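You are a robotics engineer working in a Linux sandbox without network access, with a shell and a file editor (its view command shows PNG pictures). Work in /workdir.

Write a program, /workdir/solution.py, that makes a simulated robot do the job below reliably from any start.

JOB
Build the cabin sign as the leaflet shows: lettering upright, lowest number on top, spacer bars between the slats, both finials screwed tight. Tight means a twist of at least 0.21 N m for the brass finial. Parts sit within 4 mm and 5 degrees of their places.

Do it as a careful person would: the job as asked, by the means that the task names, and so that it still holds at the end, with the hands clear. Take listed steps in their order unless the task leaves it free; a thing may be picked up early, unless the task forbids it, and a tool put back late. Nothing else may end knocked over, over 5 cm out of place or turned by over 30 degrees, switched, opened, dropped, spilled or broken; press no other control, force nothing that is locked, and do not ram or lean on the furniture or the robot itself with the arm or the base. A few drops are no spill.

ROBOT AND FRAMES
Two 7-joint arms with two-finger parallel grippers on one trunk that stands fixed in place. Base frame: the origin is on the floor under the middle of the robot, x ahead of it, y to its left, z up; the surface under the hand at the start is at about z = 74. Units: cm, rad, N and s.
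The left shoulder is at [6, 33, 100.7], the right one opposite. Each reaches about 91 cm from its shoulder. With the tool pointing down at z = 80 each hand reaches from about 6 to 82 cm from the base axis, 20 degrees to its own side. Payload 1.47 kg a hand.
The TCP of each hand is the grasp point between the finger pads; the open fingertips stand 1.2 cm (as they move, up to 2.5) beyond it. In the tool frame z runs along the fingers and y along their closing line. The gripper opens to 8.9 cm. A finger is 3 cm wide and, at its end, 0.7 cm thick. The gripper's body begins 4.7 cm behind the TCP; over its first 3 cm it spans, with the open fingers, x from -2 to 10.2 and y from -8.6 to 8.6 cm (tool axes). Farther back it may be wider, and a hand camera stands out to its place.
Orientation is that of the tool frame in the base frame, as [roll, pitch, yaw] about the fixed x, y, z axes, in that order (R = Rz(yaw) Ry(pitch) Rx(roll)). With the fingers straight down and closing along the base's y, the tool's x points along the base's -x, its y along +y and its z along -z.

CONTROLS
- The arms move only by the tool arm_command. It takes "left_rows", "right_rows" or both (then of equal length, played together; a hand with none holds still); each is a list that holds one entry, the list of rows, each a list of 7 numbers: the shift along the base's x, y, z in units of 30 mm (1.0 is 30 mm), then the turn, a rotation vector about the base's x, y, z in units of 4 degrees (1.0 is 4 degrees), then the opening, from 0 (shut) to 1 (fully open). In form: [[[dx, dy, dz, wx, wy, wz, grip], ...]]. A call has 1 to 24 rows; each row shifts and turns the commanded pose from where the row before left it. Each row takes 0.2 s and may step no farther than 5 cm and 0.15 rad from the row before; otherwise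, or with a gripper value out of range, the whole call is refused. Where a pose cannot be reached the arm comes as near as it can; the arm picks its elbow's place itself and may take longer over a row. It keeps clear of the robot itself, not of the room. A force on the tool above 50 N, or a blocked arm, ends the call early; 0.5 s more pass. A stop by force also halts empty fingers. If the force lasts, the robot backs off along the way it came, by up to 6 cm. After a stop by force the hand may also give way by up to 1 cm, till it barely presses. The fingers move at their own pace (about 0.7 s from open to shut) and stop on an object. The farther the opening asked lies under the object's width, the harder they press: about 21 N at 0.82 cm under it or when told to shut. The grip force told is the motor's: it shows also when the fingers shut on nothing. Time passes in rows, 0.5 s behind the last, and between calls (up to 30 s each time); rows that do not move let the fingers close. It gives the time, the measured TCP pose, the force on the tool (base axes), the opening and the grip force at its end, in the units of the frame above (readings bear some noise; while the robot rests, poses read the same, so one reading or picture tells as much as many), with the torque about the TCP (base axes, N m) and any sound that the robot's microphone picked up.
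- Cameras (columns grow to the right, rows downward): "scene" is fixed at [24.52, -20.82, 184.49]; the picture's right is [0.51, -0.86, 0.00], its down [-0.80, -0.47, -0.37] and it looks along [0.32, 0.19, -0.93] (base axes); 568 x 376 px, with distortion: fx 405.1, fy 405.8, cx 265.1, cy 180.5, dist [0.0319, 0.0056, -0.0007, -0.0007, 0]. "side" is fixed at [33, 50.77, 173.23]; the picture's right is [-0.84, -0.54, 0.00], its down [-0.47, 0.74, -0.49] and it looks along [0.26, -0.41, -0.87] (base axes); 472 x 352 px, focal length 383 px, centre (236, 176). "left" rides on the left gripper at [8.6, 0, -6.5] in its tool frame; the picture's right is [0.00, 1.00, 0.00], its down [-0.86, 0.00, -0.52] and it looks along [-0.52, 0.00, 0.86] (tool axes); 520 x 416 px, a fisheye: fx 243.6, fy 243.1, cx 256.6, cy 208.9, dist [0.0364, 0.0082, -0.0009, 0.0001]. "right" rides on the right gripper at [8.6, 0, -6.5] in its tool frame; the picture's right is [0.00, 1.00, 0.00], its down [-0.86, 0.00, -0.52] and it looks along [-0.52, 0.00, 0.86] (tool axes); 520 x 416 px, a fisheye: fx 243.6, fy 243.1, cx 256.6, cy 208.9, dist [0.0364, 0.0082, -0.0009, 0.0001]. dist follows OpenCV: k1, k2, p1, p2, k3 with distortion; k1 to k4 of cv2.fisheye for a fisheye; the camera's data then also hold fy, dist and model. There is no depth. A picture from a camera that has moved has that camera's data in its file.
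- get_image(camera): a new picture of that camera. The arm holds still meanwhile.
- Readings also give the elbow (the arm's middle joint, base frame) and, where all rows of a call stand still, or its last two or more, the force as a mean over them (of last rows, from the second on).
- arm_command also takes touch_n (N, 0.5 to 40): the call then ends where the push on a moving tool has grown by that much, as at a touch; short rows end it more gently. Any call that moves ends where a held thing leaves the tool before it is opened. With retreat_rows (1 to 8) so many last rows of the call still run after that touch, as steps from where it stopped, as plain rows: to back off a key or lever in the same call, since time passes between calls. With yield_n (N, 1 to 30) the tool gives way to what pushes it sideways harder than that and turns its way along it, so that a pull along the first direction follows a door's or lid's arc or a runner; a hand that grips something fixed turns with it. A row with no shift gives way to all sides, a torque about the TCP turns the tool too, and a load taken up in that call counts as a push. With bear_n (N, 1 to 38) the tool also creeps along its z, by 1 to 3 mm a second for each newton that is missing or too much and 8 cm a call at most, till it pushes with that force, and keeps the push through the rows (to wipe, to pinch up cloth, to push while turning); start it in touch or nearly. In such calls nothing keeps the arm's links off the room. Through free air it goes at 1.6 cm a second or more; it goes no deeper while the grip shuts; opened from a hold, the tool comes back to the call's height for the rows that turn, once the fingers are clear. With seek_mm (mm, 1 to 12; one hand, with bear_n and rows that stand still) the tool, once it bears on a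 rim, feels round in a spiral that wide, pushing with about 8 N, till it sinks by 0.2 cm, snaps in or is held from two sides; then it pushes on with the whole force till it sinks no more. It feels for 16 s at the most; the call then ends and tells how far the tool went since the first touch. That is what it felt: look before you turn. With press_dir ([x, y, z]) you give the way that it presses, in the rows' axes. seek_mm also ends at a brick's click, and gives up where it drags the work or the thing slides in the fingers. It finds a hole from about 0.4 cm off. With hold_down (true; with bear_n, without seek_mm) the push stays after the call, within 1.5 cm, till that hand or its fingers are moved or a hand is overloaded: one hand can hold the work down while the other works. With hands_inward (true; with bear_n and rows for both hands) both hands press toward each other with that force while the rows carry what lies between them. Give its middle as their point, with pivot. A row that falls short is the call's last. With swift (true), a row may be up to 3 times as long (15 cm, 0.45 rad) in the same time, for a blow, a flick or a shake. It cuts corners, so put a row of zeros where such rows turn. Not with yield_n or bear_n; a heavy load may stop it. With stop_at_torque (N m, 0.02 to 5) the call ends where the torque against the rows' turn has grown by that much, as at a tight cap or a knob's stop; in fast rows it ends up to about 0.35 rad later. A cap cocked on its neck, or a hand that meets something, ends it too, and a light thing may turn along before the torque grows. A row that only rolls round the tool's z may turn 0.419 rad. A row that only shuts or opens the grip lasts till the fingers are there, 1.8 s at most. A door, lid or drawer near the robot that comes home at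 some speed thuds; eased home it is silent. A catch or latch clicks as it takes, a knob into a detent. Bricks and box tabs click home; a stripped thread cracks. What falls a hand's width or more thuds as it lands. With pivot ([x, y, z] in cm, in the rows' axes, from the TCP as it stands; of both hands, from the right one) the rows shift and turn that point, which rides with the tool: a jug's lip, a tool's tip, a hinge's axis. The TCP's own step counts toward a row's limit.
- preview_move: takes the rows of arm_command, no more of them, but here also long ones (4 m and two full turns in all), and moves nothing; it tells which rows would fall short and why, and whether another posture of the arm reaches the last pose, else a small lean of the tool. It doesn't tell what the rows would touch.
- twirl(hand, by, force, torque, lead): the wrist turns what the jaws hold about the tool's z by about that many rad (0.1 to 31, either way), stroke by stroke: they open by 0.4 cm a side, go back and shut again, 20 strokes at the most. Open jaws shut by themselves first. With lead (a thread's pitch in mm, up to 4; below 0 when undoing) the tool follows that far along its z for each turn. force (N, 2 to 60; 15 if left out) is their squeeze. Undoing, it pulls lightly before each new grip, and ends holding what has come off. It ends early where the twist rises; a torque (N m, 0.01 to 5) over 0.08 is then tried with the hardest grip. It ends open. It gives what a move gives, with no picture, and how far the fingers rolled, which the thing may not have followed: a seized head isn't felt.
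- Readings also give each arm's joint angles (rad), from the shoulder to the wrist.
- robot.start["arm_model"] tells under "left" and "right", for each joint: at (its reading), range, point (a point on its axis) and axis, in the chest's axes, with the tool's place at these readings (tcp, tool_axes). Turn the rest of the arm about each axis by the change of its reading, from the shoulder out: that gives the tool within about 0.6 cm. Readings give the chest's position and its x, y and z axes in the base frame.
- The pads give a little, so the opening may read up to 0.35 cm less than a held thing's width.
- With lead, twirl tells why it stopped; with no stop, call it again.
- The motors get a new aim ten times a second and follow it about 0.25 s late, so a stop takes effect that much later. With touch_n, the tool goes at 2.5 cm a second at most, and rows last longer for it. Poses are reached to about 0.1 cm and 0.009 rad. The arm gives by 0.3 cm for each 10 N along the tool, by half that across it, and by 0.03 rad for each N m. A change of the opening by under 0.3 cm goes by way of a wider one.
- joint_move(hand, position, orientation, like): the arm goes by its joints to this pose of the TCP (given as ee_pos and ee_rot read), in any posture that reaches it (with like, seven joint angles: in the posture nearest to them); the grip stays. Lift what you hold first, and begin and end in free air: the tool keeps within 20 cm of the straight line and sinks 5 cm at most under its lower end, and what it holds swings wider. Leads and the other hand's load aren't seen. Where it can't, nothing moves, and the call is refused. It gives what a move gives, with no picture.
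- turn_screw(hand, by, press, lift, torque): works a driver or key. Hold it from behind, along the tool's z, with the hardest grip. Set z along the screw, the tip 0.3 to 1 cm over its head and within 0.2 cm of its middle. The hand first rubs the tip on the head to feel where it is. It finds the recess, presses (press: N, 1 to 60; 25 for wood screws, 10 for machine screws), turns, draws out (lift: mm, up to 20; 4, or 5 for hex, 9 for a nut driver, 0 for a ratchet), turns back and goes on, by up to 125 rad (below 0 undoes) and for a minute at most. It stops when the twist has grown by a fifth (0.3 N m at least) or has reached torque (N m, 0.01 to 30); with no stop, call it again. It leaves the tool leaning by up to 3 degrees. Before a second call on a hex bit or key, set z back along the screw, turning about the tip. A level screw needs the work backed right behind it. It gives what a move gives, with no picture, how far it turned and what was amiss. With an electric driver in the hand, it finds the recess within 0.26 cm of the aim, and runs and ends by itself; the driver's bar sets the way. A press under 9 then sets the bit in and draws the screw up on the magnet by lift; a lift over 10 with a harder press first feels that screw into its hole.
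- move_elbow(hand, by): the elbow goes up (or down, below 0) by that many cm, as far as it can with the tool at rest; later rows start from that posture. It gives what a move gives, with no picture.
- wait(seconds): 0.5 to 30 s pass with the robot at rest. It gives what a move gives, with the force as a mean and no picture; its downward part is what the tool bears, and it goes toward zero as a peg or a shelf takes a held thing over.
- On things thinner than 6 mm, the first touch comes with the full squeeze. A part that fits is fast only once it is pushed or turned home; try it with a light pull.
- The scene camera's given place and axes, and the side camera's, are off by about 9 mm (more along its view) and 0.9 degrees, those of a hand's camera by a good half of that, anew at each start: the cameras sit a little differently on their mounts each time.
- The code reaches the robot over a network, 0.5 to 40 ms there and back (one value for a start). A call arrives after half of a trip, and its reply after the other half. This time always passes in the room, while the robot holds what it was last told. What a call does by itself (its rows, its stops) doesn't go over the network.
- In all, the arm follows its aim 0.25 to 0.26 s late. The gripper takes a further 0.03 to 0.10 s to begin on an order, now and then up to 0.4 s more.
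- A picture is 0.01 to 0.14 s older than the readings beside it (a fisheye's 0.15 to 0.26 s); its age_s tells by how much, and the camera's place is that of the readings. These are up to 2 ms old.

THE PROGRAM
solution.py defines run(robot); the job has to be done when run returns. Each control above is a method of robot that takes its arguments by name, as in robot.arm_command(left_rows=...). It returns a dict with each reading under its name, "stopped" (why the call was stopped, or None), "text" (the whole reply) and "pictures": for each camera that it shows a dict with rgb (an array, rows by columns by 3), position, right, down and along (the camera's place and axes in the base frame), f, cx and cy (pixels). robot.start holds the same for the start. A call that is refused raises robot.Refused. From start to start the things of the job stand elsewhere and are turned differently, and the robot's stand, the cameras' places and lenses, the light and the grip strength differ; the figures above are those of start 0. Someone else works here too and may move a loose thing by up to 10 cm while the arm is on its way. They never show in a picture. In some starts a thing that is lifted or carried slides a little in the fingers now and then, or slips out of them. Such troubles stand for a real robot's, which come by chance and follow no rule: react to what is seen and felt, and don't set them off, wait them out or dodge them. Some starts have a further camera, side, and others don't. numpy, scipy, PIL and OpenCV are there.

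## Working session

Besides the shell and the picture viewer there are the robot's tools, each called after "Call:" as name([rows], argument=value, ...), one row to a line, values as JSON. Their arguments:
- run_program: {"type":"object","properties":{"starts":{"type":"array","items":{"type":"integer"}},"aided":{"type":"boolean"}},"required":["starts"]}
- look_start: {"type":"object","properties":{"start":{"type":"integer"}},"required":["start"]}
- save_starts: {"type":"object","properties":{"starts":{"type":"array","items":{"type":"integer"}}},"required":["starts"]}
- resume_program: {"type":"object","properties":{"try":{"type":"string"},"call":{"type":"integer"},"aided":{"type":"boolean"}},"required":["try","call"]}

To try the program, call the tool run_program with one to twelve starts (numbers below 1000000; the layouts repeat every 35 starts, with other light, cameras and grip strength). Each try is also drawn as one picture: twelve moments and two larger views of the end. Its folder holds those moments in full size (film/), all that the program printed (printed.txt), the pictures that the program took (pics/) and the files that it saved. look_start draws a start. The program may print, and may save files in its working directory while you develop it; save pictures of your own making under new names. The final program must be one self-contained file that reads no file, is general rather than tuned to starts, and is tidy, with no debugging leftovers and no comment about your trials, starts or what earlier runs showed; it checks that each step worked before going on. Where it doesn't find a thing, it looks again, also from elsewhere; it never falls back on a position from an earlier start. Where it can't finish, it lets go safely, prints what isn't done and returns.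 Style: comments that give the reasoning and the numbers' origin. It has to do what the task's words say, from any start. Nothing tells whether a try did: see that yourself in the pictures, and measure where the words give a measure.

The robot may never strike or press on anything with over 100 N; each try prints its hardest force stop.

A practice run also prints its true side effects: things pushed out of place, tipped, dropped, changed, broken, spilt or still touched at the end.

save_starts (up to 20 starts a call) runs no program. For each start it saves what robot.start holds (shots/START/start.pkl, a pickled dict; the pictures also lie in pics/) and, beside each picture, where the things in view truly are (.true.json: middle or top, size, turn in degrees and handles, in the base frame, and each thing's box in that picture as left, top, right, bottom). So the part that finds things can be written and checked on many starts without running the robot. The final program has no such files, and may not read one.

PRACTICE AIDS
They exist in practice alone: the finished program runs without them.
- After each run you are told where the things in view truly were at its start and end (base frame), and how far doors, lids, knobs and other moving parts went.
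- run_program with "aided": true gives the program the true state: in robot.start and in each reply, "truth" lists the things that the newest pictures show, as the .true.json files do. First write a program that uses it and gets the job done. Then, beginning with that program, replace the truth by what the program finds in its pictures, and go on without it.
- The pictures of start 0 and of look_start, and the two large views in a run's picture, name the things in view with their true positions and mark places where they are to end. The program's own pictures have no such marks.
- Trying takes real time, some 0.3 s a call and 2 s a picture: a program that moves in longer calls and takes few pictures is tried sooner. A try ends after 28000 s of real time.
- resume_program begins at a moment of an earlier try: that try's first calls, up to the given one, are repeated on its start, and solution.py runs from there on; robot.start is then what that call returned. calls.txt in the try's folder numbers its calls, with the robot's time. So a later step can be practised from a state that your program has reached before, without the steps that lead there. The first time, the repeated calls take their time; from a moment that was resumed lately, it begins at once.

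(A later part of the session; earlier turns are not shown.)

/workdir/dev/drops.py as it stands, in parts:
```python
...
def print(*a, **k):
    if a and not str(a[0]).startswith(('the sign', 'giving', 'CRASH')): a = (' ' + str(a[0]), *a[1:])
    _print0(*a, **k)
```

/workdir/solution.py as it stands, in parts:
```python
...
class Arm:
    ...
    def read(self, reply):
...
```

View /workdir/tmp/faceA.png

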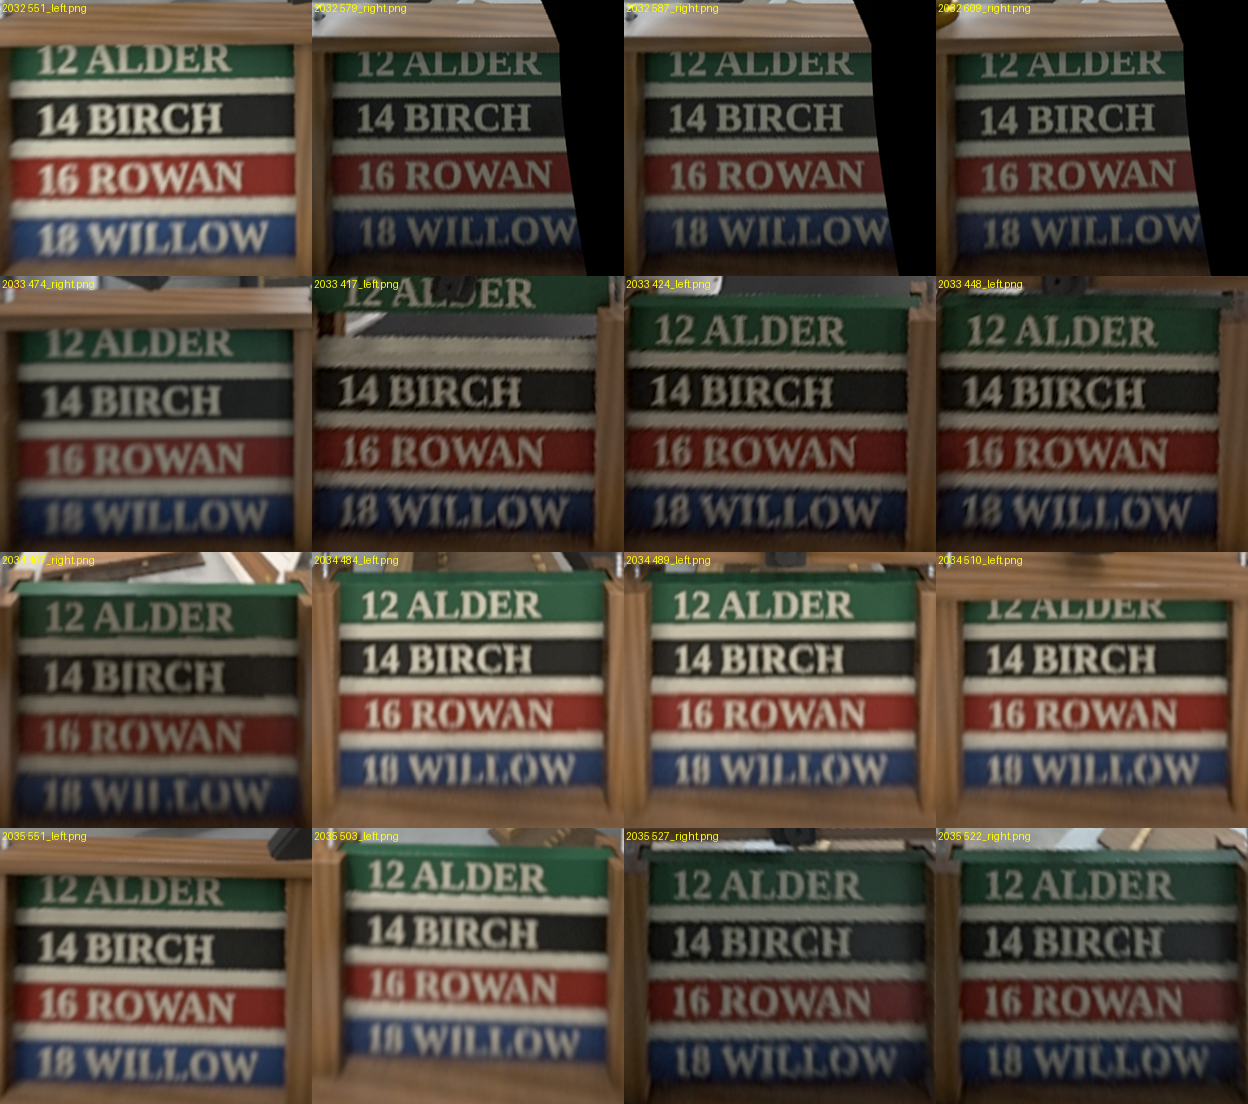

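View /workdir/tmp/faceB.png

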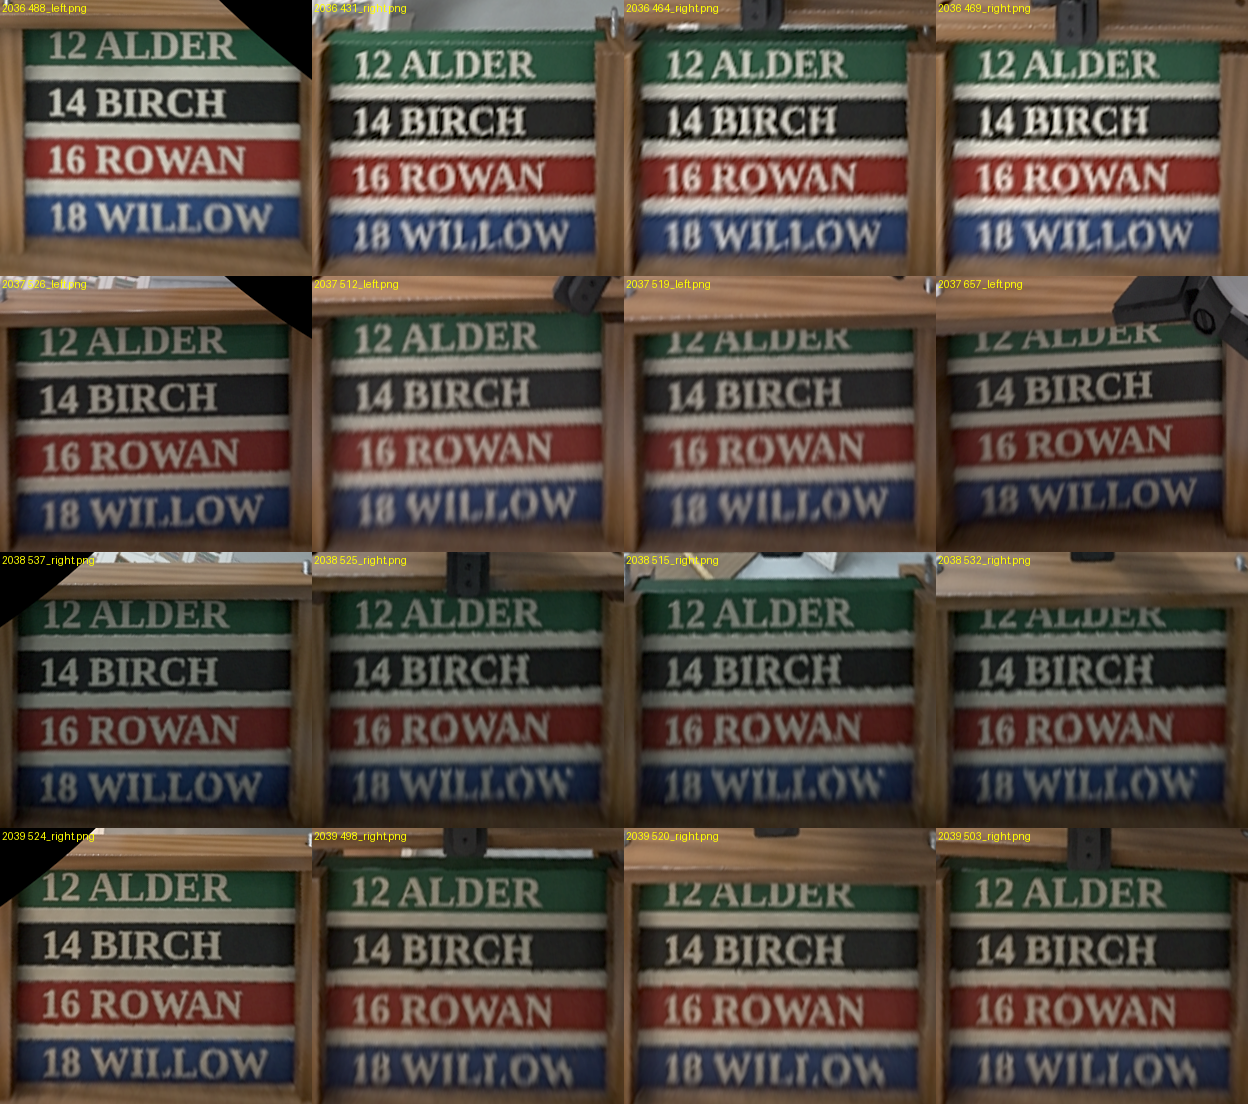

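View /workdir/tmp/faceC.png

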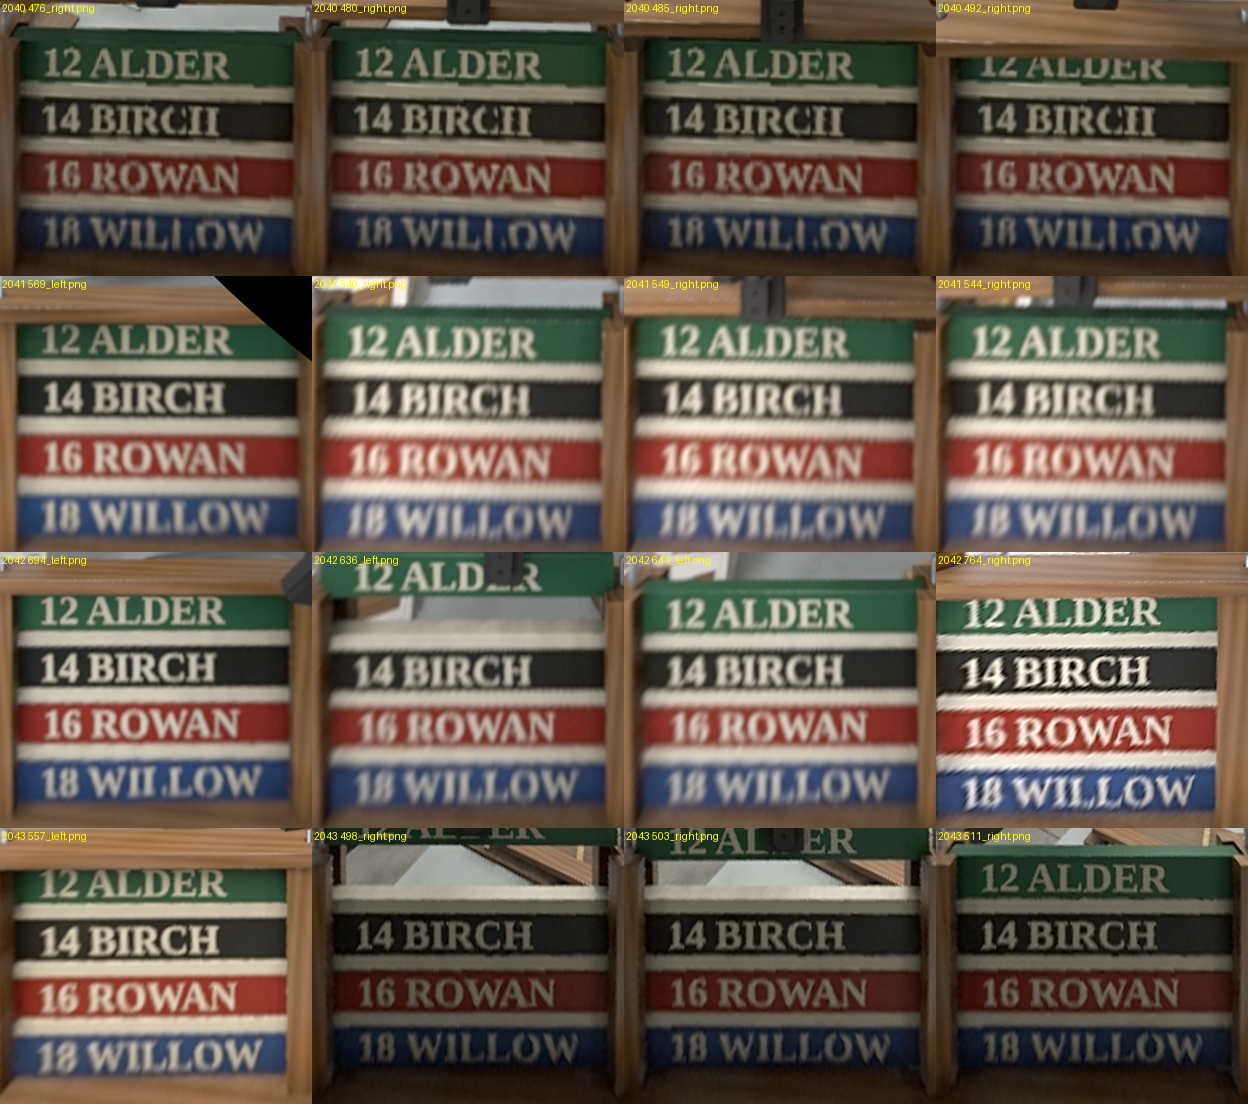

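```bash
cd /workdir && for s in $(seq 2032 2043); do echo "== $s: $(sort runs/047_start$s/printed.txt | uniq -c | sed 's/^ *//' | tr '\n' ';')"; done; grep -nE "open\(|pickle|imwrite|\.save\(|truth|np\.load" solution.py | head; python -c "import ast;ast.parse(open('solution.py').read());print('parses')"; sed -n 1,40p solution.py
```

```text
== 2032: 2 the finial did not go in; trying again;1 the finial is tightened to 0.3 N m;1 the finial is tightened to 0.33 N m;5 the post did not go in; trying again;1 the post is not where it was;1 the sign is built;1 the spacer did not go in; trying again;
== 2033: 1 the finial did not go in; trying again;2 the finial is tightened to 0.33 N m;1 the sign is built;
== 2034: 1 drawing the plinth 17 cm nearer;2 the finial is tightened to 0.33 N m;1 the post did not go in; trying again;1 the rail did not go in; trying again;1 the sign is built;
== 2035: 1 drawing the plinth 13 cm nearer;1 drawing the plinth 4 cm nearer;1 drawing the plinth 6 cm nearer;2 the finial did not go in; trying again;2 the finial is tightened to 0.33 N m;1 the sign is built;
== 2036: 1 drawing the plinth 5 cm nearer;1 the finial did not go in; trying again;2 the finial is tightened to 0.33 N m;1 the post did not go in; trying again;1 the sign is built;
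== 2037: 2 no hand can take the finial to its place;1 stopped in row 1 (left hand): the held thing left the tool; the commanded pose is now the measured one;1 the finial has been moved to a free spot;1 the finial has slipped out of the fingers;2 the finial is tightened to 0.33 N m;2 the post did not go in; trying again;1 the sign is built;1 the spacer did not go in; trying again;
== 2038: 1 drawing the plinth 15 cm nearer;1 drawing the plinth 7 cm nearer;1 no hand can take the finial to its place;1 the finial has been moved to a free spot;2 the finial is tightened to 0.33 N m;1 the right hand did not get hold of the post;1 the sign is built;
== 2039: 1 no hand can take the finial to its place;1 the finial has been moved to a free spot;2 the finial is tightened to 0.33 N m;1 the rail did not go in; trying again;1 the sign is built;1 the slat 16 has slipped out of the fingers;
== 2040: 1 no hand can take the finial to its place;1 the finial has been moved to a free spot;2 the finial is tightened to 0.33 N m;1 the sign is built;
== 2041: 1 drawing the plinth 13 cm nearer;1 drawing the plinth 3 cm nearer;4 the finial did not go in; trying again;2 the finial is tightened to 0.33 N m;1 the post has been moved to a free spot;1 the post is not where it was;1 the sign is built;
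== 2042: 1 drawing the plinth 10 cm nearer;1 drawing the plinth 3 cm nearer;1 stopped in row 1 (left hand): the held thing left the tool; the commanded pose is now the measured one;1 the finial did not go in; trying again;2 the finial is tightened to 0.33 N m;1 the post did not go in; trying again;1 the sign is built;1 the slat 16 has slipped out of the fingers;1 the spacer did not go in; trying again;
== 2043: 2 drawing the plinth 10 cm nearer;1 drawing the plinth 3 cm nearer;1 the finial is tightened to 0.28 N m;1 the finial is tightened to 0.29 N m;1 the sign is built;
parses
"""Builds the cabin sign: two posts into the plinth, the slats from the highest number to the
lowest with a spacer bar between each two, the rail on top, and both finials screwed tight.

The joints leave about a millimetre of play, far less than the cameras' given places are off.
So the hand cameras first find the whole kit by its colours and edges, and are calibrated on it.
Each part is then picked up, passed from hand to hand if its hold doesn't suit its joint,
measured against its mates in the same pictures, felt in, and looked at once more when it has
been let go. Whatever goes otherwise raises Trouble: the hands get clear, the part is sought
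anew, and the work goes on from what is seen.
"""
import collections
import contextlib
import functools
import heapq
import itertools
import operator
import re

import cv2
import numpy as np
from scipy import ndimage
from scipy.spatial.transform import Rotation

# --------------------------------------------------------------------------------------
# Poses: 4 x 4 matrices, lengths in cm, angles in rad.
# --------------------------------------------------------------------------------------
X, Y, Z = np.eye(3)
DEG = np.pi / 180


def norm(v):
    return np.sqrt(np.einsum("...k,...k->...", v, v))


def unit(v):
    v = np.asarray(v, float)
    return v / np.maximum(norm(v), 1e-12)[..., None]


def wrap(angle, period=2 * np.pi):
```

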